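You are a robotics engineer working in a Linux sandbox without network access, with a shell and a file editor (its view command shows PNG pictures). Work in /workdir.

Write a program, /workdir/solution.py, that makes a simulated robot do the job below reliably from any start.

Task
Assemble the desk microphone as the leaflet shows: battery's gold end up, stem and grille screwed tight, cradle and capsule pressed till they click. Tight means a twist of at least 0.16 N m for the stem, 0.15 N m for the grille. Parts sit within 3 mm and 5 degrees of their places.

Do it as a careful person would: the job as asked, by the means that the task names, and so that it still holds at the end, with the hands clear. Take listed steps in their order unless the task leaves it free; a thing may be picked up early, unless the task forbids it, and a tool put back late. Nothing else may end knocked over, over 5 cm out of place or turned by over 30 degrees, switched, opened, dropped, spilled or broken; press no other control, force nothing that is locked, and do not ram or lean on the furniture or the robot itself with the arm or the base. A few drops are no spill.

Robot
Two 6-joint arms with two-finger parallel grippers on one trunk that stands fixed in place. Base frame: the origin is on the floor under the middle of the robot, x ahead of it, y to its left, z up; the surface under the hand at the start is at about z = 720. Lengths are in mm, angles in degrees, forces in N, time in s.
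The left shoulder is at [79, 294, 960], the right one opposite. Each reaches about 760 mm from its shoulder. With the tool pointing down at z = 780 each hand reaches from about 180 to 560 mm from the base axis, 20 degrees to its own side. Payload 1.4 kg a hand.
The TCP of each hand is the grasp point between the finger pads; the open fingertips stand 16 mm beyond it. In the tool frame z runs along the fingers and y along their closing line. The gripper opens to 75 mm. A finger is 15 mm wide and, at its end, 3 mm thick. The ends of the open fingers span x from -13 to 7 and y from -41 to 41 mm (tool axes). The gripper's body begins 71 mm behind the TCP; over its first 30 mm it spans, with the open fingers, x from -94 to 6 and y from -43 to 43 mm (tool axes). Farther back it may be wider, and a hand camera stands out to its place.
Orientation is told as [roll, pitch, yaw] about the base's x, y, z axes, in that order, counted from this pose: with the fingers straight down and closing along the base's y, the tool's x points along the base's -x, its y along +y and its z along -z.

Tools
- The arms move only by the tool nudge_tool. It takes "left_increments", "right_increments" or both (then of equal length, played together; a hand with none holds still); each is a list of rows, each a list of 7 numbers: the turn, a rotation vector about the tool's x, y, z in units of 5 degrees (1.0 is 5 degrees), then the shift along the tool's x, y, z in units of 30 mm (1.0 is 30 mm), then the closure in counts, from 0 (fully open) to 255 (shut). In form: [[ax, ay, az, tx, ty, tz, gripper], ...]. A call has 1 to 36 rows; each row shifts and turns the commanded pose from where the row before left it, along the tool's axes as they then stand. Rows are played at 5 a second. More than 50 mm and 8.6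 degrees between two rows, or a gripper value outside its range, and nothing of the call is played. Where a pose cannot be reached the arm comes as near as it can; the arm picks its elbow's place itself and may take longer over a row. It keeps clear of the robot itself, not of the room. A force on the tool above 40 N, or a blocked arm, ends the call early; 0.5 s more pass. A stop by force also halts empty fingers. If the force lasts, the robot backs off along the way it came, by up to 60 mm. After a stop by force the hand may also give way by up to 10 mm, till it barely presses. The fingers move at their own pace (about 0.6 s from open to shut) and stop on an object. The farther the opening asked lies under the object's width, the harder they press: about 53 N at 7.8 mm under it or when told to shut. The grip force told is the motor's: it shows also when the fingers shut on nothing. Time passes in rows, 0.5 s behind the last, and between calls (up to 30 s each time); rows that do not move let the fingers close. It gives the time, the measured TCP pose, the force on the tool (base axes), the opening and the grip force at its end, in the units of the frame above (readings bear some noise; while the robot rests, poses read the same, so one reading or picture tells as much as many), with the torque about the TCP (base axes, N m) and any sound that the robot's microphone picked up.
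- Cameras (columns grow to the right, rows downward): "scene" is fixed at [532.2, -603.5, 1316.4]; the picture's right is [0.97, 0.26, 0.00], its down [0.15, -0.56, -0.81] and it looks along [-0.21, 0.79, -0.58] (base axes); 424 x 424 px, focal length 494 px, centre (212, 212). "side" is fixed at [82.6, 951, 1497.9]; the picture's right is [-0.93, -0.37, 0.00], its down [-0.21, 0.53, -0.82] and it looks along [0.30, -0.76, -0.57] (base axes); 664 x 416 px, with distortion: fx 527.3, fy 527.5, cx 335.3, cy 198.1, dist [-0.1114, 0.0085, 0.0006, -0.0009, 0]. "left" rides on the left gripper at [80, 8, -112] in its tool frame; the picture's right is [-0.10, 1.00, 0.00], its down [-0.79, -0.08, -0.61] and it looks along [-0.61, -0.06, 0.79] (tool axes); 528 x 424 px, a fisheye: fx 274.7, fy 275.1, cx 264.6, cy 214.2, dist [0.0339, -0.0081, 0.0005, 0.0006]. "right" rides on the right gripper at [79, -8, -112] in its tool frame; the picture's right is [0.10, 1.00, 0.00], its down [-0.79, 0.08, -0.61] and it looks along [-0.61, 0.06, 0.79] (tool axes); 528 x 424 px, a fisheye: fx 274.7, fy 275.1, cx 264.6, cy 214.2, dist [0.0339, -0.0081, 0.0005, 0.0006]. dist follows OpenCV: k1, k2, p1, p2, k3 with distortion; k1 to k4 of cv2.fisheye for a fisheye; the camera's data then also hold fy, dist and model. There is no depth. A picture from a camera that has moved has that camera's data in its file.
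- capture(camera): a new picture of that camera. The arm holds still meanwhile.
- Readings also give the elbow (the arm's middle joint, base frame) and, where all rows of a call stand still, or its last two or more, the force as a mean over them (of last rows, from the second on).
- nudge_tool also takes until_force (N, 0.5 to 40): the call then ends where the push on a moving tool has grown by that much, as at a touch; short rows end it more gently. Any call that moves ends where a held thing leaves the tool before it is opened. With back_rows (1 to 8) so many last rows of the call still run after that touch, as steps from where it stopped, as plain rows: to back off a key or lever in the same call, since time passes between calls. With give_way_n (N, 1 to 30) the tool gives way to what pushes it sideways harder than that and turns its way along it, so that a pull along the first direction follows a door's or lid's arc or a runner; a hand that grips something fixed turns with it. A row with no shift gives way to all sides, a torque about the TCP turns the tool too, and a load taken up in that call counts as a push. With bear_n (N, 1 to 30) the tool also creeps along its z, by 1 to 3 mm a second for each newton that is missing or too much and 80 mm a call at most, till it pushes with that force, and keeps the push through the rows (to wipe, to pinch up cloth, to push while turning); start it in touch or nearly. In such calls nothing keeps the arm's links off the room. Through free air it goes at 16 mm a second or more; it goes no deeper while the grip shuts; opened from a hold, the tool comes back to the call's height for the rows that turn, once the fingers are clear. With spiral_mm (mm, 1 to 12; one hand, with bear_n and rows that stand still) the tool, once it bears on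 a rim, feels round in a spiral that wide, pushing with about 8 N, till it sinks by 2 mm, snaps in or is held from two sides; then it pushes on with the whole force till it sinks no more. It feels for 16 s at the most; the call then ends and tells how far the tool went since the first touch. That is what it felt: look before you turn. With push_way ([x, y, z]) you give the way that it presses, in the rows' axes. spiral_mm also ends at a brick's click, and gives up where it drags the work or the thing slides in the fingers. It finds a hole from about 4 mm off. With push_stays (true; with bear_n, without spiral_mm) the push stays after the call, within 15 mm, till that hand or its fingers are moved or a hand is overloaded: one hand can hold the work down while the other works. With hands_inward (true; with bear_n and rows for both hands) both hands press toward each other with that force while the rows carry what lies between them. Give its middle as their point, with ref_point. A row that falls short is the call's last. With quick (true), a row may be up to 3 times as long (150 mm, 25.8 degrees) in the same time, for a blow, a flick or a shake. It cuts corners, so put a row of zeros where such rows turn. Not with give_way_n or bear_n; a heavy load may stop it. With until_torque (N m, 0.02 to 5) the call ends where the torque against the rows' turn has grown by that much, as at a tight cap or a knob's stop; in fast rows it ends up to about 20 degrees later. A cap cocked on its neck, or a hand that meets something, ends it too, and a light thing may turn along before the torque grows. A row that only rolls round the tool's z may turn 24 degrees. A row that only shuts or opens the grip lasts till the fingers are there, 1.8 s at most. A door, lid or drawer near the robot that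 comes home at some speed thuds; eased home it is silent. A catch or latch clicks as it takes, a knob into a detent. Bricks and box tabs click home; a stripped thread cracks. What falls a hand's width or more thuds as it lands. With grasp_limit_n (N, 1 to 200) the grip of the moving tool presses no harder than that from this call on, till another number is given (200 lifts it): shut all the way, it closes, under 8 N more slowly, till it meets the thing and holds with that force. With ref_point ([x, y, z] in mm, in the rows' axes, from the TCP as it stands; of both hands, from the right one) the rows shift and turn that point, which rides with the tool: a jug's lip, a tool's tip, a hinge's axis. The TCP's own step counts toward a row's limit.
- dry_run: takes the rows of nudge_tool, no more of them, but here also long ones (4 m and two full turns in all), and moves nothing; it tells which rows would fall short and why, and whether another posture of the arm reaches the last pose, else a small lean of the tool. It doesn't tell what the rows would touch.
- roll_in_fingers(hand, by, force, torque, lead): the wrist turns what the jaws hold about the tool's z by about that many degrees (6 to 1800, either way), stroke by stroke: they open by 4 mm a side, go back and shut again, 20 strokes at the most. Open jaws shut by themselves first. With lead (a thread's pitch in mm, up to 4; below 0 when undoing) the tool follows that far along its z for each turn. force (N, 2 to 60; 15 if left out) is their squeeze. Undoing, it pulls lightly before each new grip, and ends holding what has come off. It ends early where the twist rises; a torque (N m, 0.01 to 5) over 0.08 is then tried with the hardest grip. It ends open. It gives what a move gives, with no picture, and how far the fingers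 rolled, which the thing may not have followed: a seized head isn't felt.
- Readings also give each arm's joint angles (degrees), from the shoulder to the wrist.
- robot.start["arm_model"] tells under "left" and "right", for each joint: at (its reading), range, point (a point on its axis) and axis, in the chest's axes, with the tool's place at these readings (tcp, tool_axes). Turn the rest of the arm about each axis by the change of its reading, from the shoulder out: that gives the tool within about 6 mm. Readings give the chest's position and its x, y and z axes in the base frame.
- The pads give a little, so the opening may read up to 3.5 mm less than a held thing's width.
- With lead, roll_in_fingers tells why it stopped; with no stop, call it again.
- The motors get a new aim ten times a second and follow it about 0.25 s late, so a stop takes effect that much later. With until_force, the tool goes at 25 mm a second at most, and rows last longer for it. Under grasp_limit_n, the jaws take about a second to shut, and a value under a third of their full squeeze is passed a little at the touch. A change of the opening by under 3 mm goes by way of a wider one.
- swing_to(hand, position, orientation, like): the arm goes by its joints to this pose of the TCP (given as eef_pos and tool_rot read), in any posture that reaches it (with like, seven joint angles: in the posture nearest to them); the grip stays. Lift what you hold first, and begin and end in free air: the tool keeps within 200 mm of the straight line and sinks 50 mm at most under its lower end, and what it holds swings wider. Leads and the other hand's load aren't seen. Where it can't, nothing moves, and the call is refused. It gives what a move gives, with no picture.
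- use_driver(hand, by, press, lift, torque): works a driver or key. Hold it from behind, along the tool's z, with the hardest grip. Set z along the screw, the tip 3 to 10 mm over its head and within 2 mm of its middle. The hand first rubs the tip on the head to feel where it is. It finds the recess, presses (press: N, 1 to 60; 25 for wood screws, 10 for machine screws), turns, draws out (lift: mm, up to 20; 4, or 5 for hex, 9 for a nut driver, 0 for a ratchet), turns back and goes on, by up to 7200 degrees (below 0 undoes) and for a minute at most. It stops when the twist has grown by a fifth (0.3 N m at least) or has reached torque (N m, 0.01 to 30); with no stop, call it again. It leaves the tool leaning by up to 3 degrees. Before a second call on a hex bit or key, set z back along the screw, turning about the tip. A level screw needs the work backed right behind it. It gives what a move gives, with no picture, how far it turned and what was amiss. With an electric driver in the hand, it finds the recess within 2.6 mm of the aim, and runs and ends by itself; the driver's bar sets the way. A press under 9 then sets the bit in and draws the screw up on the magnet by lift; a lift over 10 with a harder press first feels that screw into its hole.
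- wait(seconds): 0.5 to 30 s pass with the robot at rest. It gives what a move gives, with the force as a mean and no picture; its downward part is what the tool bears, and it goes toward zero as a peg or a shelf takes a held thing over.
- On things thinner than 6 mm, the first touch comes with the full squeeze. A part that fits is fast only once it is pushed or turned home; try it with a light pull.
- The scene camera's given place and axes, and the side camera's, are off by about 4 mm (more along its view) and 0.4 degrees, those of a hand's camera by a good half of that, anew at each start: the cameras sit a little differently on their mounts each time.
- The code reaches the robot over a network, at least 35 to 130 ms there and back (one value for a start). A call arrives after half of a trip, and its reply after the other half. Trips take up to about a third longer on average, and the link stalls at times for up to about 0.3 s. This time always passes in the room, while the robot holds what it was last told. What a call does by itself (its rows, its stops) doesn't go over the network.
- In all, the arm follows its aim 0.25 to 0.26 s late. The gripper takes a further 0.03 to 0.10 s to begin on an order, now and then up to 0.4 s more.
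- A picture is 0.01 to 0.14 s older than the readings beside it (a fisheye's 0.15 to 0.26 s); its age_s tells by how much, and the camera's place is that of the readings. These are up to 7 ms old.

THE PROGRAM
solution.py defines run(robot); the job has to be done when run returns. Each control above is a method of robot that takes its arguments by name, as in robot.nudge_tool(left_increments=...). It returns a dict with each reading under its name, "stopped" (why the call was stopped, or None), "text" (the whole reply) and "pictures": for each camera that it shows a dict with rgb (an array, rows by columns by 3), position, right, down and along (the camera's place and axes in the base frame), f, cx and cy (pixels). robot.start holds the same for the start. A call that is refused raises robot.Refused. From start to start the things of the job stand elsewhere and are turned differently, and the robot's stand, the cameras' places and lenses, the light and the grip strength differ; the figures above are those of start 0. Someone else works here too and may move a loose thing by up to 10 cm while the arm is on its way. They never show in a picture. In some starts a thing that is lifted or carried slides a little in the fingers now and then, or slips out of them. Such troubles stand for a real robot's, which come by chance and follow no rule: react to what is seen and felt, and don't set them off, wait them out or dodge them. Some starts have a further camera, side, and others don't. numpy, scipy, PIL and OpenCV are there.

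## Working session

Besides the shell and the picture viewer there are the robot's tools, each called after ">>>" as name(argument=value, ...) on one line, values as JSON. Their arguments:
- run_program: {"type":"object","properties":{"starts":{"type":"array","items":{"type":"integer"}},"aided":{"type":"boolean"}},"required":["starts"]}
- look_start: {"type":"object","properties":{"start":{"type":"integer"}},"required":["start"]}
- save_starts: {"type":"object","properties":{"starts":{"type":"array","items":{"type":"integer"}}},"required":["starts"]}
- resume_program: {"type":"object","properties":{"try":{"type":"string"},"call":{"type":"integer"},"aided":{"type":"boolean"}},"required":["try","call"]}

Start 0 reads:
t: 0.0
left_eef_pos: [334.9, 208.4, 958.5]
left_tool_rot: [0.1, 0.1, -0.1]
left_force: [0.5, 0.3, -0.5]
left_torque: [0.02, -0.02, 0.0]
left_width: 75.0
left_grip_force: 0.0
left_joint angles: [16.1, 13.3, 0.0, 94.6, 72.3, 90.1, 16.0]
left_elbow: [138.0, 277.8, 1216.9]
right_eef_pos: [315.7, -109.0, 958.3]
right_tool_rot: [-0.2, -0.1, 0.1]
right_force: [-0.1, 0.4, -0.5]
right_torque: [-0.02, 0.02, 0.02]
right_width: 75.0
right_grip_force: 0.0
right_joint angles: [32.6, 18.5, 0.0, 88.0, 73.6, 90.2, 32.5]
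right_elbow: [147.0, -244.0, 1209.9]
chest position: [0.1, -0.0, 959.9]
chest axes: [[1.0, -0.0004, 0.0], [0.0004, 1.0, 0.0], [0.0, 0.0, 1.0]]
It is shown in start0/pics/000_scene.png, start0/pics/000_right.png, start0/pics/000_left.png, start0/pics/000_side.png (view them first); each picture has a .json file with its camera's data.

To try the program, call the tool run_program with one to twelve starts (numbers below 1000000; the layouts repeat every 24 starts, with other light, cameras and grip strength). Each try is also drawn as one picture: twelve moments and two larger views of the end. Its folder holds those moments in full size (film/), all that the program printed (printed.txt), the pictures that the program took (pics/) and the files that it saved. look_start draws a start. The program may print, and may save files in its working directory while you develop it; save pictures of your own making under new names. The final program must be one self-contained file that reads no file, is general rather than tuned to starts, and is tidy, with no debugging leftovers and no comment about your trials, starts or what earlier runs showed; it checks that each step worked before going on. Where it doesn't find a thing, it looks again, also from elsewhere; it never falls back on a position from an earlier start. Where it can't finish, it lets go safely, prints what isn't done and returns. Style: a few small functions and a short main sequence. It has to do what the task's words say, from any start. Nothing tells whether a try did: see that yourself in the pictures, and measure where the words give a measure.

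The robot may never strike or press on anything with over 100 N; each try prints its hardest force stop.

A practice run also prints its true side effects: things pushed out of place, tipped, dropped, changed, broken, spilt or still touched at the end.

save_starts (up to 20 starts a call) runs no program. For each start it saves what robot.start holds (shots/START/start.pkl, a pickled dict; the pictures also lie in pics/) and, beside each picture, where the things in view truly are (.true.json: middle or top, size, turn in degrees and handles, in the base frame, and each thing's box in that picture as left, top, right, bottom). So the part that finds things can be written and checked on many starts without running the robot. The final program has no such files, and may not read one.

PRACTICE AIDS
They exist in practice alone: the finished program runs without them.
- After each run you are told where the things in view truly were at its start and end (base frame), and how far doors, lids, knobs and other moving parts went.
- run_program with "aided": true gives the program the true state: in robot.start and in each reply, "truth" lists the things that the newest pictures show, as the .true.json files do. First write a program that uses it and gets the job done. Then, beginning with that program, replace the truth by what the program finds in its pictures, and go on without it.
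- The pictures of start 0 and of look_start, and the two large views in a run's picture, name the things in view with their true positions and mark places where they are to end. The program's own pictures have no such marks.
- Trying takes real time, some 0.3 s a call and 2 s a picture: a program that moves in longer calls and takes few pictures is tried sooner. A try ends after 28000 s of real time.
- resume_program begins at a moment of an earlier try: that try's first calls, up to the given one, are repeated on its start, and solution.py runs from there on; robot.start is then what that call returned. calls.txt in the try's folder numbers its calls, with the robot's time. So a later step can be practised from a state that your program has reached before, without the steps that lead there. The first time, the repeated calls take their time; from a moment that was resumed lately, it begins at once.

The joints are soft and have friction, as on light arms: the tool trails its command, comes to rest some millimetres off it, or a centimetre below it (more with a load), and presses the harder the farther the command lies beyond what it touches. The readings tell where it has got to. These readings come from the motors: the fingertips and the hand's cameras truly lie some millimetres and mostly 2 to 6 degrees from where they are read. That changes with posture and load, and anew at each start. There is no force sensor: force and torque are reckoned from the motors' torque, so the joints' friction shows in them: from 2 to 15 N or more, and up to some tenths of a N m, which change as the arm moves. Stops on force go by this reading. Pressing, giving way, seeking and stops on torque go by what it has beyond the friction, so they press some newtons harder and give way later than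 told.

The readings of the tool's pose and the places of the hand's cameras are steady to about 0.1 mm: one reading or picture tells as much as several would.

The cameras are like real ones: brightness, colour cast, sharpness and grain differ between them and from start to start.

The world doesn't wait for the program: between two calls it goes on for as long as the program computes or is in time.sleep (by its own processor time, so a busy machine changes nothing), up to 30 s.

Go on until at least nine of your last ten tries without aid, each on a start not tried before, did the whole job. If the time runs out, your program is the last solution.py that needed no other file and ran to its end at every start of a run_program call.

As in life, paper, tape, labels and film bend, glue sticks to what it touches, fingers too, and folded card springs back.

```bash
cd /workdir; ls -laR . | head -60; cat start0/pics/*.json; nproc; free -g; python3 -c "import cv2, scipy, numpy, sys; print(sys.version, cv2.__version__, scipy.__version__, numpy.__version__)"; pip list 2>/dev/null
```

```text
.:
total 16
drwxr-xr-x  4 agent agent 4096 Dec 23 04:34 .
drwxr-xr-x 22 root  root  4096 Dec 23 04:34 ..
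drwxr-xr-x  2 agent agent 4096 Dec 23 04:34 pics
drwxr-xr-x  3 agent agent 4096 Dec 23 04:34 start0

./pics:
total 8
drwxr-xr-x 2 agent agent 4096 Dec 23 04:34 .
drwxr-xr-x 4 agent agent 4096 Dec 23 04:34 ..

./start0:
total 12
drwxr-xr-x 3 agent agent 4096 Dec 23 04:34 .
drwxr-xr-x 4 agent agent 4096 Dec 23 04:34 ..
drwxr-xr-x 2 agent agent 4096 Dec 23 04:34 pics

./start0/pics:
total 1288
drwxr-xr-x 2 agent agent   4096 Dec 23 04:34 .
drwxr-xr-x 3 agent agent   4096 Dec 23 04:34 ..
-rw-r--r-- 1 agent agent    271 Jan  1  1970 000_left.json
-rw-r--r-- 1 agent agent 310616 Jan  1  1970 000_left.png
-rw-r--r-- 1 agent agent    273 Jan  1  1970 000_right.json
-rw-r--r-- 1 agent agent 310625 Jan  1  1970 000_right.png
-rw-r--r-- 1 agent agent    196 Jan  1  1970 000_scene.json
-rw-r--r-- 1 agent agent 273475 Jan  1  1970 000_scene.png
-rw-r--r-- 1 agent agent    275 Jan  1  1970 000_side.json
-rw-r--r-- 1 agent agent 396402 Jan  1  1970 000_side.png
{"position": [255.2, 216.8, 1071.7], "right": [0.1001, 0.995, 0.0032], "down": [0.7888, -0.0813, 0.6092], "along": [0.6064, -0.0585, -0.793], "f": 274.7, "cx": 264.6, "cy": 214.2, "fy": 275.1, "dist": [0.0339, -0.0081, 0.0005, 0.0006], "model": "fisheye", "age_s": 0.222}{"position": [235.2, -115.2, 1070.2], "right": [-0.0978, 0.9952, -0.0025], "down": [0.7868, 0.0789, 0.6122], "along": [0.6095, 0.0579, -0.7907], "f": 274.7, "cx": 264.6, "cy": 214.2, "fy": 275.1, "dist": [0.0339, -0.0081, 0.0005, 0.0006], "model": "fisheye", "age_s": 0.21}{"position": [532.2, -603.5, 1316.4], "right": [0.9667, 0.2559, 0.0], "down": [0.1491, -0.5632, -0.8128], "along": [-0.2079, 0.7857, -0.5826], "f": 494.4, "cx": 212.0, "cy": 212.0, "age_s": 0.033}{"position": [82.6, 951.0, 1497.9], "right": [-0.9289, -0.3704, 0.0], "down": [-0.2123, 0.5323, -0.8195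], "along": [0.3036, -0.7612, -0.5731], "f": 527.3, "cx": 335.3, "cy": 198.1, "fy": 527.5, "dist": [-0.1114, 0.0085, 0.0006, -0.0009, 0], "model": "radial", "age_s": 0.022}2
               total        used        free      shared  buff/cache   available
Mem:               3           0           3           0           0           3
Swap:              0           0           0
3.13.15 (main, Aug  5 2026, 12:25:43) [GCC 15.3.0] 4.12.0 1.16.1 2.3.5
```

View /workdir/start0/pics/000_scene.png

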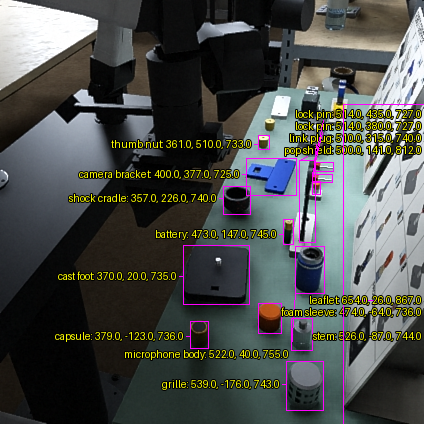

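View /workdir/start0/pics/000_right.png

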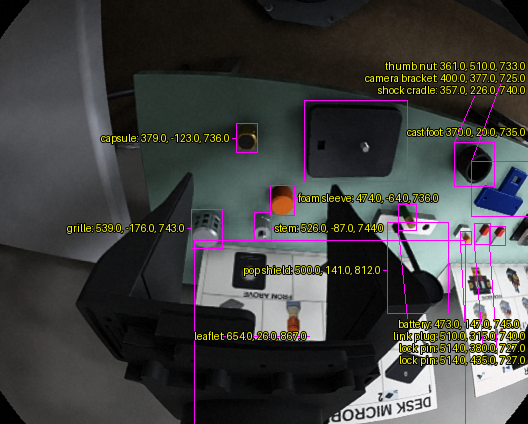

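View /workdir/start0/pics/000_left.png

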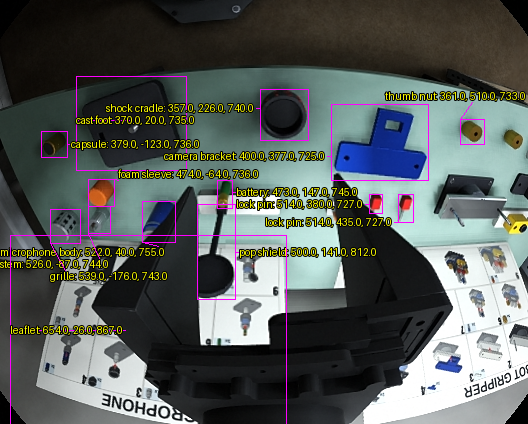

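View /workdir/start0/pics/000_side.png

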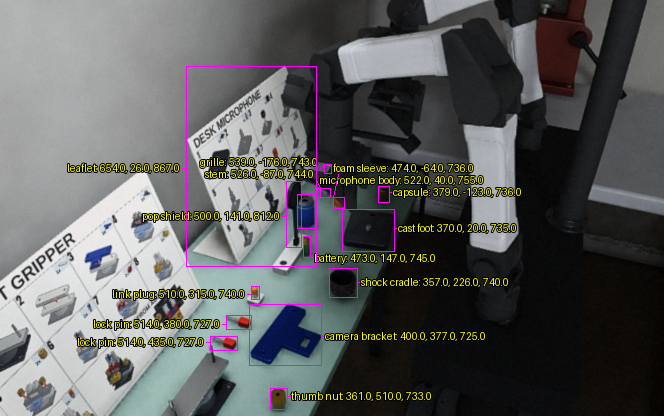

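>>> save_starts(starts=[0,1,2,3,4,5,6,7,8,9,10,11])

```text
shots/0: start.pkl, pics/000_scene.true.json, pics/000_right.true.json, pics/000_left.true.json, pics/000_side.true.json
shots/1: start.pkl, pics/000_scene.true.json, pics/000_right.true.json, pics/000_left.true.json, pics/000_side.true.json
shots/2: start.pkl, pics/000_scene.true.json, pics/000_right.true.json, pics/000_left.true.json, pics/000_side.true.json
shots/3: start.pkl, pics/000_scene.true.json, pics/000_right.true.json, pics/000_left.true.json, pics/000_side.true.json
shots/4: start.pkl, pics/000_scene.true.json, pics/000_right.true.json, pics/000_left.true.json, pics/000_side.true.json
shots/5: start.pkl, pics/000_scene.true.json, pics/000_right.true.json, pics/000_left.true.json, pics/000_side.true.json
shots/6: start.pkl, pics/000_scene.true.json, pics/000_right.true.json, pics/000_left.true.json, pics/000_side.true.json
shots/7: start.pkl, pics/000_scene.true.json, pics/000_right.true.json, pics/000_left.true.json, pics/000_side.true.json
shots/8: start.pkl, pics/000_scene.true.json, pics/000_right.true.json, pics/000_left.true.json, pics/000_side.true.json
shots/9: start.pkl, pics/000_scene.true.json, pics/000_right.true.json, pics/000_left.true.json, pics/000_side.true.json
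shots/10: start.pkl, pics/000_scene.true.json, pics/000_right.true.json, pics/000_left.true.json, pics/000_side.true.json
shots/11: start.pkl, pics/000_scene.true.json, pics/000_right.true.json, pics/000_left.true.json, pics/000_side.true.json
```

>>> look_start(start=1)

```text
t: 0.0
left_eef_pos: [332.9, 213.1, 958.4]
left_tool_rot: [0.1, 0.0, 0.0]
left_force: [-0.4, 0.3, -1.3]
left_torque: [0.0, 0.01, 0.0]
left_width: 75.1
left_grip_force: 0.0
left_joint angles: [15.4, 12.5, 0.0, 95.6, 72.0, 90.1, 15.4]
left_elbow: [135.0, 278.8, 1217.9]
right_eef_pos: [281.7, -434.8, 1018.8]
right_tool_rot: [-0.6, -0.2, -0.1]
right_force: [0.7, -0.2, 0.4]
right_torque: [0.01, 0.01, 0.0]
right_width: 75.1
right_grip_force: 0.1
right_joint angles: [-26.7, 5.8, 0.0, 89.7, 84.1, 90.5, -26.5]
right_elbow: [102.0, -321.0, 1223.1]
chest position: [-0.1, 0.2, 960.1]
chest axes: [[1.0, 0.0, 0.0], [0.0, 1.0, 0.0], [0.0, 0.0, 1.0]]
pictures: runs/002_start1/pics/000_scene.png, runs/002_start1/pics/000_right.png, runs/002_start1/pics/000_left.png, runs/002_start1/pics/000_side.png
```

```bash
cd /workdir; ls -R shots/0 runs; cat shots/0/pics/000_scene.true.json; echo; python3 -c "
import pickle
d=pickle.load(open('shots/0/start.pkl','rb'))
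for k,v in d.items():
    if k=='pictures':
        for c,p in v.items(): print(c,{a:(b.shape if a=='rgb' else b) for a,b in p.items()})
    else: print(k,repr(v))
"
```

```text
runs:
002_start1

runs/002_start1:
pics

runs/002_start1/pics:
000_left.json
000_left.png
000_right.json
000_right.png
000_scene.json
000_scene.png
000_side.json
000_side.png

shots/0:
pics
start.pkl

shots/0/pics:
000_left.json
000_left.png
000_left.true.json
000_right.json
000_right.png
000_right.true.json
000_scene.json
000_scene.png
000_scene.true.json
000_side.json
000_side.png
000_side.true.json
{"time_s": 0.0, "things": [{"name": "cast foot", "centre": [370.0, 20.0, 735.0], "size": [104.0, 127.0, 30.0], "yaw": 9.0, "tilt": 0, "foot_top_z": [720.0, 750.0], "box": [183, 245, 249, 304]}, {"name": "microphone body", "centre": [522.0, 40.0, 755.0], "size": [42.0, 42.0, 71.0], "yaw": 146.0, "tilt": 0, "foot_top_z": [720.0, 791.0], "box": [295, 246, 324, 293]}, {"name": "battery", "centre": [473.0, 147.0, 745.0], "size": [14.0, 14.0, 50.0], "yaw": 119.0, "tilt": 0, "foot_top_z": [720.0, 770.0], "box": [283, 219, 293, 244]}, {"name": "foam sleeve", "centre": [474.0, -64.0, 736.0], "size": [35.0, 35.0, 32.0], "yaw": 23.0, "tilt": 0, "foot_top_z": [720.0, 752.0], "box": [258, 303, 281, 333]}, {"name": "pop shield", "centre": [500.0, 141.0, 812.0], "size": [60.0, 10.0, 176.0], "yaw": -90.0, "tilt": 0, "foot_top_z": [724.0, 900.0], "box": [299, 160, 315, 242]}, {"name": "stem", "centre": [526.0, -87.0, 744.0], "size": [26.0, 26.0, 48.0], "yaw": -177.0, "tilt": 0, "foot_top_z": [720.0, 768.0], "box": [291, 318, 312, 350]}, {"name": "shock cradle", "centre": [357.0, 226.0, 740.0], "size": [54.0, 54.0, 41.0], "yaw": -133.0, "tilt": 0, "foot_top_z": [720.0, 761.0], "box": [223, 186, 250, 214]}, {"name":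 "capsule", "centre": [379.0, -123.0, 736.0], "size": [26.0, 26.0, 32.0], "yaw": 34.0, "tilt": 0, "foot_top_z": [720.0, 752.0], "box": [190, 321, 208, 348]}, {"name": "grille", "centre": [539.0, -176.0, 743.0], "size": [44.0, 44.0, 47.0], "yaw": -158.0, "tilt": 0, "foot_top_z": [720.0, 767.0], "box": [286, 361, 323, 410]}, {"name": "camera bracket", "centre": [400.0, 377.0, 725.0], "size": [140.0, 98.0, 10.0], "yaw": -94.0, "tilt": 0, "foot_top_z": [720.0, 730.0], "box": [246, 158, 296, 195]}, {"name": "link plug", "centre": [510.0, 315.0, 740.0], "size": [15.0, 15.0, 33.0], "yaw": -90.0, "tilt": 0, "foot_top_z": [724.0, 757.0], "box": [312, 181, 320, 194]}, {"name": "lock pin", "centre": [514.0, 380.0, 727.0], "size": [15.0, 15.0, 52.0], "yaw": -90.0, "tilt": 90, "foot_top_z": [720.0, 735.0], "box": [312, 174, 332, 182]}, {"name": "lock pin", "centre": [514.0, 435.0, 727.0], "size": [15.0, 15.0, 52.0], "yaw": -90.0, "tilt": 90, "foot_top_z": [720.0, 735.0], "box": [314, 162, 333, 171]}, {"name": "leaflet", "centre": [654.0, 26.0, 867.0], "size": [420.0, 121.0, 295.0], "yaw": -90.0, "tilt": 0, "foot_top_z": [720.0, 1015.0], "box": [343, 104, 424, 424]}, {"name": "thumb nut", "centre": [361.0, 510.0, 733.0], "size": [26.0, 26.0, 26.0], "yaw": -90.0, "tilt": 0, "foot_top_z": [720.0, 746.0], "box": [258, 135, 269, 149]}]}
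stopped None
text 't: 0.0\nleft_eef_pos: [334.9, 208.4, 958.5]\nleft_tool_rot: [0.1, 0.1, -0.1]\nleft_force: [0.5, 0.3, -0.5]\nleft_torque: [0.02, -0.02, 0.0]\nleft_width: 75.0\nleft_grip_force: 0.0\nleft_joint angles: [16.1, 13.3, 0.0, 94.6, 72.3, 90.1, 16.0]\nleft_elbow: [138.0, 277.8, 1216.9]\nright_eef_pos: [315.7, -109.0, 958.3]\nright_tool_rot: [-0.2, -0.1, 0.1]\nright_force: [-0.1, 0.4, -0.5]\nright_torque: [-0.02, 0.02, 0.02]\nright_width: 75.0\nright_grip_force: 0.0\nright_joint angles: [32.6, 18.5, 0.0, 88.0, 73.6, 90.2, 32.5]\nright_elbow: [147.0, -244.0, 1209.9]\nchest position: [0.1, -0.0, 959.9]\nchest axes: [[1.0, -0.0004, 0.0], [0.0004, 1.0, 0.0], [0.0, 0.0, 1.0]]'
t 0.0
left_eef_pos [334.9, 208.4, 958.5]
left_tool_rot [0.1, 0.1, -0.1]
left_force [0.5, 0.3, -0.5]
left_torque [0.02, -0.02, 0.0]
left_width 75.0
left_grip_force 0.0
left_joint angles [16.1, 13.3, 0.0, 94.6, 72.3, 90.1, 16.0]
left_elbow [138.0, 277.8, 1216.9]
right_eef_pos [315.7, -109.0, 958.3]
right_tool_rot [-0.2, -0.1, 0.1]
right_force [-0.1, 0.4, -0.5]
right_torque [-0.02, 0.02, 0.02]
right_width 75.0
right_grip_force 0.0
right_joint angles [32.6, 18.5, 0.0, 88.0, 73.6, 90.2, 32.5]
right_elbow [147.0, -244.0, 1209.9]
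chest position [0.1, -0.0, 959.9]
chest axes [[1.0, -0.0004, 0.0], [0.0004, 1.0, 0.0], [0.0, 0.0, 1.0]]
scene {'position': array([ 532.2, -603.5, 1316.4]), 'right': array([0.9667, 0.2559, 0.    ]), 'down': array([ 0.1491, -0.5632, -0.8128]), 'along': array([-0.2079,  0.7857, -0.5826]), 'f': 494.4, 'cx': 212.0, 'cy': 212.0, 'age_s': 0.033, 'rgb': (424, 424, 3)}
right {'position': array([ 235.2, -115.2, 1070.2]), 'right': array([-0.0978,  0.9952, -0.0025]), 'down': array([0.7868, 0.0789, 0.6122]), 'along': array([ 0.6095,  0.0579, -0.7907]), 'f': 274.7, 'cx': 264.6, 'cy': 214.2, 'fy': 275.1, 'dist': array([ 0.0339, -0.0081,  0.0005,  0.0006]), 'model': 'fisheye', 'age_s': 0.21, 'rgb': (424, 528, 3)}
left {'position': array([ 255.2,  216.8, 1071.7]), 'right': array([0.1001, 0.995 , 0.0032]), 'down': array([ 0.7888, -0.0813,  0.6092]), 'along': array([ 0.6064, -0.0585, -0.793 ]), 'f': 274.7, 'cx': 264.6, 'cy': 214.2, 'fy': 275.1, 'dist': array([ 0.0339, -0.0081,  0.0005,  0.0006]), 'model': 'fisheye', 'age_s': 0.222, 'rgb': (424, 528, 3)}
side {'position': array([  82.6,  951. , 1497.9]), 'right': array([-0.9289, -0.3704,  0.    ]), 'down': array([-0.2123,  0.5323, -0.8195]), 'along': array([ 0.3036, -0.7612, -0.5731]), 'f': 527.3, 'cx': 335.3, 'cy': 198.1, 'fy': 527.5, 'dist': array([-0.1114,  0.0085,  0.0006, -0.0009,  0.    ]), 'model': 'radial', 'age_s': 0.022, 'rgb': (416, 664, 3)}
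arm_model {'left': {'at': [16.06, 13.3, 0.0, 94.59, 72.26, 90.11, 15.98], 'range': [[-148.0, 173.0], [-88.0, 118.0], [0.0, 0.0], [2.0, 175.0], [-88.0, 88.0], [2.0, 178.0], [-118.0, 118.0]], 'point': [[60.0, 300.0, -40.9], [79.2, 294.4, 0.0], [79.2, 294.4, 0.0], [137.6, 277.6, 256.9], [379.3, 208.0, 238.8], [417.1, 197.2, 164.7], [379.1, 208.2, 129.5]], 'axis': [[0.0, 0.0, -1.0], [0.2767, 0.961, 0.0], [0.0, 0.0, 0.0], [0.2767, 0.961, 0.0], [0.2767, 0.961, 0.0], [0.961, -0.2767, -0.0025], [0.0019, -0.0025, 1.0]], 'slides': [False, False, False, False, False, False, False], 'tcp': [334.8, 208.6, -1.4], 'tool_axes': [[-1.0, 0.0014, 0.0019], [0.0014, 1.0, 0.0025], [-0.0019, 0.0025, -1.0]]}, 'right': {'at': [32.64, 18.47, 0.0, 87.95, 73.61, 90.22, 32.55], 'range': [[-148.0, 173.0], [-88.0, 118.0], [0.0, 0.0], [2.0, 175.0], [-88.0, 88.0], [2.0, 178.0], [-118.0, 118.0]], 'point': [[60.0, -300.0, -40.9], [76.8, -289.2, 0.0], [76.8, -289.2, 0.0], [147.3, -244.1, 250.4], [359.4, -108.2, 238.7], [392.7, -86.9, 164.6], [359.5, -108.3, 129.4]], 'axis': [[0.0, 0.0, 1.0], [-0.5394, 0.8421, 0.0], [0.0, 0.0, 0.0], [-0.5394, 0.8421, 0.0], [-0.5394, 0.8421, 0.0], [-0.8421, -0.5394, 0.0006], [0.0016, -0.0037, -1.0]], 'slides': [False, False, False, False, False, False, False], 'tcp': [315.7, -108.9, -1.7], 'tool_axes': [[-1.0, -0.0016, -0.0016], [-0.0016, 1.0, -0.0037], [0.0016, -0.0037, -1.0]]}}
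```

View /workdir/runs/002_start1/pics/000_scene.png

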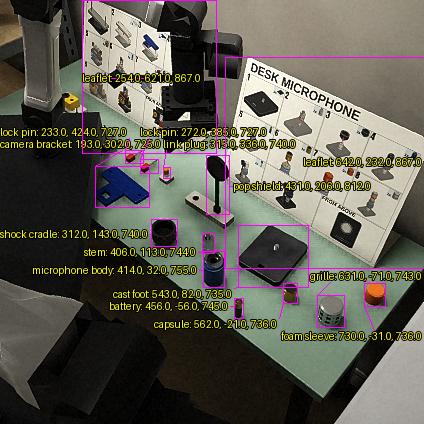

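>>> save_starts(starts=[12,13,14,15,16,17,18,19,20,21,22,23])

```text
shots/12: start.pkl, pics/000_scene.true.json, pics/000_right.true.json, pics/000_left.true.json, pics/000_side.true.json
shots/13: start.pkl, pics/000_scene.true.json, pics/000_right.true.json, pics/000_left.true.json, pics/000_side.true.json
shots/14: start.pkl, pics/000_scene.true.json, pics/000_right.true.json, pics/000_left.true.json, pics/000_side.true.json
shots/15: start.pkl, pics/000_scene.true.json, pics/000_right.true.json, pics/000_left.true.json, pics/000_side.true.json
shots/16: start.pkl, pics/000_scene.true.json, pics/000_right.true.json, pics/000_left.true.json, pics/000_side.true.json
shots/17: start.pkl, pics/000_scene.true.json, pics/000_right.true.json, pics/000_left.true.json, pics/000_side.true.json
shots/18: start.pkl, pics/000_scene.true.json, pics/000_right.true.json, pics/000_left.true.json, pics/000_side.true.json
shots/19: start.pkl, pics/000_scene.true.json, pics/000_right.true.json, pics/000_left.true.json, pics/000_side.true.json
shots/20: start.pkl, pics/000_scene.true.json, pics/000_right.true.json, pics/000_left.true.json, pics/000_side.true.json
shots/21: start.pkl, pics/000_scene.true.json, pics/000_right.true.json, pics/000_left.true.json, pics/000_side.true.json
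shots/22: start.pkl, pics/000_scene.true.json, pics/000_right.true.json, pics/000_left.true.json, pics/000_side.true.json
shots/23: start.pkl, pics/000_scene.true.json, pics/000_right.true.json, pics/000_left.true.json, pics/000_side.true.json
```

```bash
cd /workdir; mkdir -p tools view; cat > tools/summ.py <<'E'
import pickle,json,glob,sys,numpy as np
from PIL import Image, ImageDraw
names=['cast foot','stem','shock cradle','microphone body','battery','capsule','foam sleeve','grille','pop shield','leaflet']
for s in range(24):
    d=pickle.load(open(f'shots/{s}/start.pkl','rb'))
    th={}
    for f in glob.glob(f'shots/{s}/pics/*.true.json'):
        for t in json.load(open(f))['things']:
            th.setdefault(t['name'],set()).add((tuple(t['centre']),t['yaw'],t['tilt']))
    print('==',s,list(d['pictures']),'L',d['left_eef_pos'],'R',d['right_eef_pos'],'scene',d['pictures']['scene']['position'],d['pictures']['scene']['rgb'].shape,d['pictures']['scene']['f'])
    for n in names: print('    ',n,th.get(n))
    print('     others',[n for n in th if n not in names])
E
python3 tools/summ.py
```

```text
== 0 ['scene', 'right', 'left', 'side'] L [334.9, 208.4, 958.5] R [315.7, -109.0, 958.3] scene [ 532.2 -603.5 1316.4] (424, 424, 3) 494.4
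     cast foot {((370.0, 20.0, 735.0), 9.0, 0)}
     stem {((526.0, -87.0, 744.0), -177.0, 0)}
     shock cradle {((357.0, 226.0, 740.0), -133.0, 0)}
     microphone body {((522.0, 40.0, 755.0), 146.0, 0)}
     battery {((473.0, 147.0, 745.0), 119.0, 0)}
     capsule {((379.0, -123.0, 736.0), 34.0, 0)}
     foam sleeve {((474.0, -64.0, 736.0), 23.0, 0)}
     grille {((539.0, -176.0, 743.0), -158.0, 0)}
     pop shield {((500.0, 141.0, 812.0), -90.0, 0)}
     leaflet {((654.0, 26.0, 867.0), -90.0, 0)}
     others ['camera bracket', 'link plug', 'lock pin', 'thumb nut']
== 1 ['scene', 'right', 'left', 'side'] L [332.9, 213.1, 958.4] R [281.7, -434.8, 1018.8] scene [ 378.3 -592.  1598.3] (424, 424, 3) 518.7
     cast foot {((543.0, 82.0, 735.0), -41.0, 0)}
     stem {((406.0, 113.0, 744.0), 105.0, 0)}
     shock cradle {((312.0, 143.0, 740.0), 151.0, 0)}
     microphone body {((414.0, 32.0, 755.0), -85.0, 0)}
     battery {((456.0, -56.0, 745.0), -84.0, 0)}
     capsule {((562.0, -21.0, 736.0), 38.0, 0)}
     foam sleeve {((730.0, -31.0, 736.0), -95.0, 0)}
     grille {((631.0, -71.0, 743.0), 46.0, 0)}
     pop shield {((431.0, 206.0, 812.0), -45.0, 0)}
     leaflet {((642.0, 232.0, 867.0), -45.0, 0), ((254.0, 621.0, 867.0), -45.0, 0)}
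     others ['link plug', 'camera bracket', 'lock pin']
== 2 ['scene', 'right', 'left', 'side'] L [278.9, 183.2, 1008.4] R [275.8, -443.3, 1017.7] scene [ 115.   853.  1559.3] (424, 424, 3) 582.5
     cast foot {((497.0, -2.0, 735.0), -73.0, 0)}
     stem {((621.0, 105.0, 744.0), -16.0, 0)}
     shock cradle {((421.0, 199.0, 740.0), 3.0, 0)}
     microphone body {((488.0, -136.0, 755.0), 68.0, 0)}
     battery {((512.0, 154.0, 745.0), 121.0, 0)}
     capsule {((471.0, 102.0, 736.0), -112.0, 0)}
     foam sleeve {((608.0, -117.0, 736.0), 104.0, 0)}
     grille {((531.0, -211.0, 743.0), 154.0, 0)}
     pop shield {((550.0, 141.0, 812.0), -90.0, 0)}
     leaflet None
     others ['camera bracket', 'link plug', 'lock pin', 'thumb nut']
== 3 ['scene', 'right', 'left', 'side'] L [271.3, 195.5, 1029.0] R [300.2, -394.4, 956.1] scene [ 128.5  662.6 1412.6] (424, 424, 3) 466.0
     cast foot {((321.0, 85.0, 735.0), -125.0, 0)}
     stem {((473.0, 55.0, 744.0), 79.0, 0)}
     shock cradle {((276.0, 302.0, 740.0), -101.0, 0)}
     microphone body {((466.0, 136.0, 755.0), 37.0, 0)}
     battery {((468.0, 0.0, 745.0), -169.0, 0)}
     capsule {((435.0, -55.0, 736.0), -72.0, 0)}
     foam sleeve {((450.0, 266.0, 736.0), 176.0, 0)}
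     grille {((274.0, -56.0, 743.0), -167.0, 0)}
     pop shield {((400.0, 241.0, 812.0), -90.0, 0)}
     leaflet {((573.0, 79.0, 867.0), -90.0, 0)}
     others ['link plug', 'camera bracket', 'lock pin']
== 4 ['scene', 'right', 'left', 'side'] L [312.3, 120.2, 958.8] R [262.2, -77.4, 990.9] scene [ 173.5 -689.3 1333. ] (424, 424, 3) 535.1
     cast foot {((352.0, -30.0, 735.0), -29.0, 0)}
     stem {((491.0, -60.0, 744.0), -70.0, 0)}
     shock cradle {((321.0, 153.0, 740.0), -48.0, 0)}
     microphone body {((305.0, -222.0, 755.0), 81.0, 0)}
     battery {((456.0, -8.0, 745.0), 108.0, 0)}
     capsule {((390.0, -240.0, 736.0), -17.0, 0)}
     foam sleeve {((476.0, -273.0, 736.0), 2.0, 0)}
     grille {((476.0, -125.0, 743.0), -2.0, 0)}
     pop shield {((450.0, 91.0, 812.0), -90.0, 0)}
     leaflet {((619.0, -40.0, 867.0), -90.0, 0)}
     others ['link plug', 'camera bracket', 'lock pin', 'thumb nut']
== 5 ['scene', 'right', 'left', 'side'] L [306.3, 134.6, 1009.9] R [302.4, -141.2, 958.4] scene [   9.8  724.3 1193.5] (424, 424, 3) 443.6
     cast foot {((313.0, 4.0, 735.0), -112.0, 0)}
     stem {((279.0, 244.0, 744.0), 115.0, 0)}
     shock cradle {((217.0, 137.0, 740.0), 171.0, 0)}
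     microphone body {((462.0, -228.0, 755.0), -68.0, 0)}
     battery {((273.0, -134.0, 745.0), 119.0, 0)}
     capsule {((206.0, 210.0, 736.0), -26.0, 0)}
     foam sleeve {((327.0, -157.0, 736.0), -22.0, 0)}
     grille {((192.0, -81.0, 743.0), -68.0, 0)}
     pop shield {((350.0, 141.0, 812.0), -90.0, 0)}
     leaflet {((501.0, 77.0, 867.0), -90.0, 0)}
     others ['link plug', 'camera bracket', 'lock pin']
== 6 ['scene', 'right', 'left', 'side'] L [345.8, 242.9, 960.8] R [290.8, -418.8, 981.8] scene [ 161.2 -499.5 1613.1] (424, 424, 3) 404.6
     cast foot {((504.0, 59.0, 735.0), 91.0, 0)}
     stem {((414.0, 314.0, 744.0), -88.0, 0)}
     shock cradle {((386.0, 157.0, 740.0), 156.0, 0)}
     microphone body {((534.0, -93.0, 755.0), 0.0, 0)}
     battery {((566.0, 268.0, 745.0), -93.0, 0)}
     capsule {((444.0, -50.0, 736.0), 177.0, 0)}
     foam sleeve {((556.0, 192.0, 736.0), 73.0, 0)}
     grille {((424.0, -132.0, 743.0), 59.0, 0)}
     pop shield {((500.0, 191.0, 812.0), -90.0, 0)}
     leaflet {((668.0, 57.0, 867.0), -88.0, 0)}
     others ['link plug', 'camera bracket', 'lock pin', 'thumb nut']
== 7 ['scene', 'right', 'left', 'side'] L [265.8, 58.6, 959.0] R [239.0, -487.1, 1000.3] scene [ 556.   315.9 1568.8] (424, 424, 3) 416.3
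     cast foot {((377.0, -58.0, 735.0), 75.0, 0)}
     stem {((317.0, 44.0, 744.0), -148.0, 0)}
     shock cradle {((330.0, 150.0, 740.0), -120.0, 0)}
     microphone body {((317.0, -217.0, 755.0), 174.0, 0)}
     battery {((513.0, -189.0, 745.0), -162.0, 0)}
     capsule {((514.0, -107.0, 736.0), -11.0, 0)}
     foam sleeve {((506.0, -272.0, 736.0), -179.0, 0)}
     grille {((442.0, -254.0, 743.0), -159.0, 0)}
     pop shield {((450.0, 91.0, 812.0), -90.0, 0)}
     leaflet {((619.0, -40.0, 867.0), -90.0, 0)}
     others ['link plug', 'camera bracket', 'lock pin']
== 8 ['scene', 'right', 'left', 'side'] L [341.1, 200.6, 959.2] R [291.5, -415.3, 955.5] scene [ 553.9 -628.3 1522.1] (424, 424, 3) 504.3
     cast foot {((494.0, 84.0, 735.0), -45.0, 0)}
     stem {((511.0, 216.0, 744.0), 114.0, 0)}
     shock cradle {((362.0, 185.0, 740.0), 27.0, 0)}
     microphone body {((474.0, -62.0, 755.0), 80.0, 0)}
     battery {((347.0, 68.0, 745.0), -74.0, 0)}
     capsule {((680.0, 28.0, 736.0), 91.0, 0)}
     foam sleeve {((674.0, -70.0, 736.0), 160.0, 0)}
     grille {((618.0, -18.0, 743.0), -74.0, 0)}
     pop shield {((431.0, 206.0, 812.0), -45.0, 0)}
     leaflet {((642.0, 232.0, 867.0), -45.0, 0), ((254.0, 621.0, 867.0), -45.0, 0)}
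     others ['link plug', 'camera bracket', 'lock pin']
== 9 ['scene', 'right', 'left', 'side'] L [311.0, 119.7, 1002.7] R [295.2, -155.2, 983.8] scene [ 285.  -778.6 1358.4] (424, 424, 3) 535.6
     cast foot {((456.0, -80.0, 735.0), 119.0, 0)}
     stem {((520.0, 226.0, 744.0), -85.0, 0)}
     shock cradle {((351.0, 105.0, 740.0), -51.0, 0)}
     microphone body {((367.0, -228.0, 755.0), -82.0, 0)}
     battery {((478.0, 51.0, 745.0), 138.0, 0)}
     capsule {((358.0, -350.0, 736.0), -179.0, 0)}
     foam sleeve {((332.0, -37.0, 736.0), 123.0, 0)}
     grille {((317.0, -137.0, 743.0), -49.0, 0)}
     pop shield {((450.0, 41.0, 812.0), -90.0, 0)}
     leaflet {((617.0, -130.0, 867.0), -90.0, 0)}
     others ['link plug', 'camera bracket', 'lock pin', 'thumb nut']
== 10 ['scene', 'right', 'left', 'side'] L [335.9, 208.0, 958.6] R [273.7, -443.9, 993.2] scene [ 592.1 -786.  1408.6] (424, 424, 3) 582.5
     cast foot {((534.0, 60.0, 735.0), -167.0, 0)}
     stem {((423.0, 179.0, 744.0), -167.0, 0)}
     shock cradle {((419.0, 9.0, 740.0), -160.0, 0)}
     microphone body {((496.0, -113.0, 755.0), 140.0, 0)}
     battery {((393.0, 71.0, 745.0), -72.0, 0)}
     capsule {((384.0, 117.0, 736.0), 130.0, 0)}
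     foam sleeve {((422.0, -197.0, 736.0), -152.0, 0)}
     grille {((605.0, -122.0, 743.0), -55.0, 0)}
     pop shield {((550.0, 191.0, 812.0), -90.0, 0)}
     leaflet {((723.0, 15.0, 867.0), -90.0, 0)}
     others ['camera bracket', 'link plug', 'lock pin', 'thumb nut']
== 11 ['scene', 'right', 'left', 'side'] L [351.5, 178.2, 958.4] R [271.9, -452.5, 957.4] scene [ 544.1 -763.1 1399.7] (424, 424, 3) 573.3
     cast foot {((462.0, 12.0, 735.0), 146.0, 0)}
     stem {((433.0, 241.0, 744.0), -133.0, 0)}
     shock cradle {((599.0, 55.0, 740.0), -132.0, 0)}
     microphone body {((491.0, -116.0, 755.0), 119.0, 0)}
     battery {((424.0, 150.0, 745.0), 63.0, 0)}
     capsule {((610.0, -159.0, 736.0), 113.0, 0)}
     foam sleeve {((416.0, -241.0, 736.0), -128.0, 0)}
     grille {((494.0, -199.0, 743.0), 174.0, 0)}
     pop shield {((550.0, 141.0, 812.0), -90.0, 0)}
     leaflet {((719.0, 10.0, 867.0), -90.0, 0)}
     others ['camera bracket', 'link plug', 'lock pin', 'thumb nut']
== 12 ['scene', 'right', 'left', 'side'] L [290.5, 265.9, 1008.6] R [301.0, -394.0, 954.2] scene [  30.2  914.3 1770.9] (424, 424, 3) 582.5
     cast foot {((504.0, 130.0, 735.0), 6.0, 0)}
     stem {((370.0, 340.0, 744.0), 153.0, 0)}
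     shock cradle {((602.0, 356.0, 740.0), 145.0, 0)}
     microphone body {((467.0, -108.0, 755.0), -27.0, 0)}
     battery {((362.0, 102.0, 745.0), -107.0, 0)}
     capsule {((471.0, 5.0, 736.0), 60.0, 0)}
     foam sleeve {((366.0, 246.0, 736.0), -67.0, 0)}
     grille {((535.0, 9.0, 743.0), 105.0, 0)}
     pop shield {((500.0, 241.0, 812.0), -90.0, 0)}
     leaflet {((654.0, 74.0, 867.0), -89.0, 0)}
     others ['camera bracket', 'link plug', 'lock pin', 'thumb nut']
== 13 ['scene', 'right', 'left', 'side'] L [353.9, 176.4, 959.0] R [298.5, -148.1, 1022.0] scene [ 446.3 -935.1 1654.6] (424, 424, 3) 582.5
     cast foot {((379.0, -112.0, 735.0), 101.0, 0)}
     stem {((316.0, 133.0, 744.0), 98.0, 0)}
     shock cradle {((571.0, 216.0, 740.0), -179.0, 0)}
     microphone body {((439.0, -252.0, 755.0), 84.0, 0)}
     battery {((403.0, 133.0, 745.0), 83.0, 0)}
     capsule {((364.0, -16.0, 736.0), -90.0, 0)}
     foam sleeve {((262.0, -66.0, 736.0), 140.0, 0)}
     grille {((491.0, -162.0, 743.0), 169.0, 0)}
     pop shield {((450.0, 91.0, 812.0), -90.0, 0)}
     leaflet {((619.0, 510.0, 867.0), -90.0, 0), ((597.0, -56.0, 867.0), -90.0, 0)}
     others ['link plug', 'camera bracket', 'lock pin', 'thumb nut']
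== 14 ['scene', 'right', 'left', 'side'] L [327.5, 220.4, 984.4] R [270.0, -40.9, 959.0] scene [ 170.2 -652.5 1341.9] (424, 424, 3) 508.5
     cast foot {((264.0, 19.0, 735.0), 93.0, 0)}
     stem {((205.0, -101.0, 744.0), -130.0, 0)}
     shock cradle {((275.0, 234.0, 740.0), 69.0, 0)}
     microphone body {((218.0, -212.0, 755.0), 150.0, 0)}
     battery {((332.0, -161.0, 745.0), -168.0, 0)}
     capsule {((268.0, 113.0, 736.0), -67.0, 0)}
     foam sleeve {((413.0, -223.0, 736.0), -168.0, 0)}
     grille {((400.0, 87.0, 743.0), 19.0, 0)}
     pop shield {((350.0, 141.0, 812.0), -90.0, 0)}
     leaflet {((519.0, 560.0, 867.0), -90.0, 0), ((519.0, 10.0, 867.0), -90.0, 0)}
     others ['link plug', 'lock pin', 'camera bracket', 'thumb nut']
== 15 ['scene', 'right', 'left', 'side'] L [321.2, 228.9, 958.4] R [266.0, -61.1, 958.4] scene [ 363.8 -612.2 1464.9] (424, 424, 3) 513.9
     cast foot {((509.0, 60.0, 735.0), -90.0, 0)}
     stem {((656.0, 283.0, 744.0), -117.0, 0)}
     shock cradle {((442.0, 275.0, 740.0), -83.0, 0)}
     microphone body {((432.0, -202.0, 755.0), 59.0, 0)}
     battery {((384.0, 253.0, 745.0), 87.0, 0)}
     capsule {((406.0, 37.0, 736.0), -121.0, 0)}
     foam sleeve {((467.0, 193.0, 736.0), -13.0, 0)}
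     grille {((438.0, -45.0, 743.0), 32.0, 0)}
     pop shield {((550.0, 191.0, 812.0), -90.0, 0)}
     leaflet {((690.0, 9.0, 867.0), -98.0, 0)}
     others ['camera bracket', 'link plug', 'lock pin', 'thumb nut']
== 16 ['scene', 'right', 'left', 'side'] L [273.7, 444.7, 977.0] R [328.8, -217.7, 958.5] scene [ -81.7  986.6 1580.8] (424, 424, 3) 582.5
     cast foot {((412.0, -198.0, 735.0), 58.0, 0)}
     stem {((400.0, -27.0, 744.0), -89.0, 0)}
     shock cradle {((385.0, 137.0, 740.0), -63.0, 0)}
     microphone body {((555.0, -151.0, 755.0), 65.0, 0)}
     battery {((424.0, 213.0, 745.0), 107.0, 0)}
     capsule {((495.0, 13.0, 736.0), 110.0, 0)}
     foam sleeve {((345.0, 46.0, 736.0), 177.0, 0)}
     grille {((541.0, -269.0, 743.0), 42.0, 0)}
     pop shield {((500.0, 91.0, 812.0), -90.0, 0)}
     leaflet None
     others ['thumb nut', 'camera bracket', 'lock pin', 'spacer plate', 'link plug', 'gripper body']
== 17 ['scene', 'right', 'left', 'side'] L [329.4, 216.0, 989.4] R [282.8, -428.1, 957.4] scene [ -45.9 -662.9 1339.9] (424, 424, 3) 578.4
     cast foot {((558.0, 76.0, 735.0), 10.0, 0)}
     stem {((499.0, 183.0, 744.0), 56.0, 0)}
     shock cradle {((430.0, 209.0, 740.0), -155.0, 0)}
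     microphone body {((467.0, -76.0, 755.0), 159.0, 0)}
     battery {((470.0, 70.0, 745.0), -4.0, 0)}
     capsule {((553.0, -98.0, 736.0), -91.0, 0)}
     foam sleeve {((418.0, 17.0, 736.0), 68.0, 0)}
     grille {((464.0, -160.0, 743.0), 85.0, 0)}
     pop shield {((550.0, 191.0, 812.0), -90.0, 0)}
     leaflet {((711.0, 48.0, 867.0), -90.0, 0)}
     others ['camera bracket', 'link plug', 'lock pin', 'thumb nut']
== 18 ['scene', 'right', 'left', 'side'] L [298.4, 148.4, 992.4] R [344.7, -192.6, 958.4] scene [ 498.3  468.4 1463.1] (424, 424, 3) 449.7
     cast foot {((408.0, -40.0, 735.0), -90.0, 0)}
     stem {((413.0, 81.0, 744.0), 20.0, 0)}
     shock cradle {((369.0, 153.0, 740.0), 139.0, 0)}
     microphone body {((405.0, -207.0, 755.0), -33.0, 0)}
     battery {((373.0, 48.0, 745.0), 100.0, 0)}
     capsule {((417.0, -271.0, 736.0), 157.0, 0)}
     foam sleeve {((500.0, -261.0, 736.0), -59.0, 0)}
     grille {((296.0, -241.0, 743.0), -27.0, 0)}
     pop shield {((450.0, 91.0, 812.0), -90.0, 0)}
     leaflet {((619.0, -40.0, 867.0), -90.0, 0)}
     others ['link plug', 'camera bracket', 'lock pin', 'thumb nut']
== 19 ['scene', 'right', 'left', 'side'] L [322.8, 88.3, 958.1] R [287.1, -169.8, 993.2] scene [ 102.4 -804.9 1314. ] (424, 424, 3) 582.5
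     cast foot {((467.0, -96.0, 735.0), -70.0, 0)}
     stem {((319.0, -12.0, 744.0), 46.0, 0)}
     shock cradle {((311.0, 98.0, 740.0), -120.0, 0)}
     microphone body {((352.0, -242.0, 755.0), 62.0, 0)}
     battery {((528.0, 147.0, 745.0), -50.0, 0)}
     capsule {((330.0, -132.0, 736.0), -173.0, 0)}
     foam sleeve {((447.0, -350.0, 736.0), 18.0, 0)}
     grille {((502.0, -244.0, 743.0), 103.0, 0)}
     pop shield {((450.0, 41.0, 812.0), -90.0, 0)}
     leaflet {((619.0, -90.0, 867.0), -90.0, 0)}
     others ['link plug', 'camera bracket', 'lock pin', 'thumb nut']
== 20 ['scene', 'right', 'left', 'side'] L [274.4, 285.3, 958.4] R [270.9, -35.1, 996.4] scene [ 645.8  452.5 1559.7] (424, 424, 3) 386.5
     cast foot {((441.0, 140.0, 735.0), 77.0, 0)}
     stem {((597.0, 266.0, 744.0), -17.0, 0)}
     shock cradle {((400.0, 260.0, 740.0), -101.0, 0)}
     microphone body {((497.0, -62.0, 755.0), -171.0, 0)}
     battery {((483.0, 257.0, 745.0), -41.0, 0)}
     capsule {((506.0, -182.0, 736.0), -101.0, 0)}
     foam sleeve {((404.0, -112.0, 736.0), 105.0, 0)}
     grille {((573.0, -54.0, 743.0), -128.0, 0)}
     pop shield {((550.0, 191.0, 812.0), -90.0, 0)}
     leaflet None
     others ['camera bracket', 'link plug', 'thumb nut', 'lock pin']
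== 21 ['scene', 'right', 'left', 'side'] L [317.2, 106.2, 958.7] R [315.0, -109.4, 958.5] scene [  24.9 -589.5 1386.6] (424, 424, 3) 425.5
     cast foot {((406.0, -79.0, 735.0), -166.0, 0)}
     stem {((307.0, -132.0, 744.0), -53.0, 0)}
     shock cradle {((344.0, 195.0, 740.0), -64.0, 0)}
     microphone body {((518.0, -28.0, 755.0), -134.0, 0)}
     battery {((326.0, 133.0, 745.0), -70.0, 0)}
     capsule {((512.0, -88.0, 736.0), 86.0, 0)}
     foam sleeve {((360.0, 60.0, 736.0), -79.0, 0)}
     grille {((445.0, -248.0, 743.0), -70.0, 0)}
     pop shield {((450.0, 91.0, 812.0), -90.0, 0)}
     leaflet {((625.0, -66.0, 867.0), -90.0, 0)}
     others ['link plug', 'camera bracket', 'lock pin', 'thumb nut']
== 22 ['scene', 'right', 'left', 'side'] L [323.9, 77.4, 958.5] R [326.9, -223.7, 958.5] scene [  -86.9 -1039.5  1490.2] (424, 424, 3) 582.5
     cast foot {((458.0, -140.0, 735.0), -90.0, 0)}
     stem {((376.0, -35.0, 744.0), 9.0, 0)}
     shock cradle {((364.0, 73.0, 740.0), 61.0, 0)}
     microphone body {((356.0, -220.0, 755.0), 79.0, 0)}
     battery {((535.0, -64.0, 745.0), 108.0, 0)}
     capsule {((322.0, -34.0, 736.0), 89.0, 0)}
     foam sleeve {((397.0, -383.0, 736.0), -50.0, 0)}
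     grille {((512.0, -272.0, 743.0), 27.0, 0)}
     pop shield {((500.0, -9.0, 812.0), -90.0, 0)}
     leaflet {((652.0, -90.0, 867.0), -90.0, 0)}
     others ['camera bracket', 'link plug', 'lock pin', 'thumb nut']
== 23 ['scene', 'right', 'left', 'side'] L [357.2, 168.6, 958.5] R [309.4, -123.7, 958.6] scene [  56.8  677.3 1336.5] (424, 424, 3) 577.2
     cast foot {((367.0, 3.0, 735.0), 83.0, 0)}
     stem {((253.0, -109.0, 744.0), -69.0, 0)}
     shock cradle {((342.0, 223.0, 740.0), -11.0, 0)}
     microphone body {((319.0, 124.0, 755.0), -130.0, 0)}
     battery {((298.0, -140.0, 745.0), -166.0, 0)}
     capsule {((478.0, 34.0, 736.0), 166.0, 0)}
     foam sleeve {((250.0, -46.0, 736.0), 147.0, 0)}
     grille {((370.0, -128.0, 743.0), 128.0, 0)}
     pop shield {((400.0, 141.0, 812.0), -90.0, 0)}
     leaflet {((572.0, -52.0, 867.0), -91.0, 0)}
     others ['link plug', 'camera bracket', 'lock pin', 'thumb nut']
```

```bash
cd /workdir; cat > tools/mont.py <<'E'
import sys
from PIL import Image, ImageDraw
def mont(files,out,cols,scale=1.0,labels=None):
    ims=[Image.open(f).convert('RGB') if isinstance(f,str) else f for f in files]
    if scale!=1: ims=[i.resize((int(i.width*scale),int(i.height*scale)),Image.LANCZOS) for i in ims]
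    w=max(i.width for i in ims);h=max(i.height for i in ims)
    rows=(len(ims)+cols-1)//cols
    M=Image.new('RGB',(w*cols,h*rows))
    for k,i in enumerate(ims):
        M.paste(i,((k%cols)*w,(k//cols)*h))
        t=labels[k] if labels else (files[k][-28:] if isinstance(files[k],str) else str(k))
        ImageDraw.Draw(M).text(((k%cols)*w+3,(k//cols)*h+3),t,fill=(255,255,0))
    M.save(out)
if __name__=='__main__':
    mont(sys.argv[4:],sys.argv[1],int(sys.argv[2]),float(sys.argv[3]))
E
python3 tools/mont.py view/a.png 4 1 $(for s in 0 1 2 3 4 5 6 7 8 9 10 11; do echo shots/$s/pics/000_scene.png; done)
python3 tools/mont.py view/b.png 4 1 $(for s in 12 13 14 15 16 17 18 19 20 21 22 23; do echo shots/$s/pics/000_scene.png; done)
```

```text
(no output)
```

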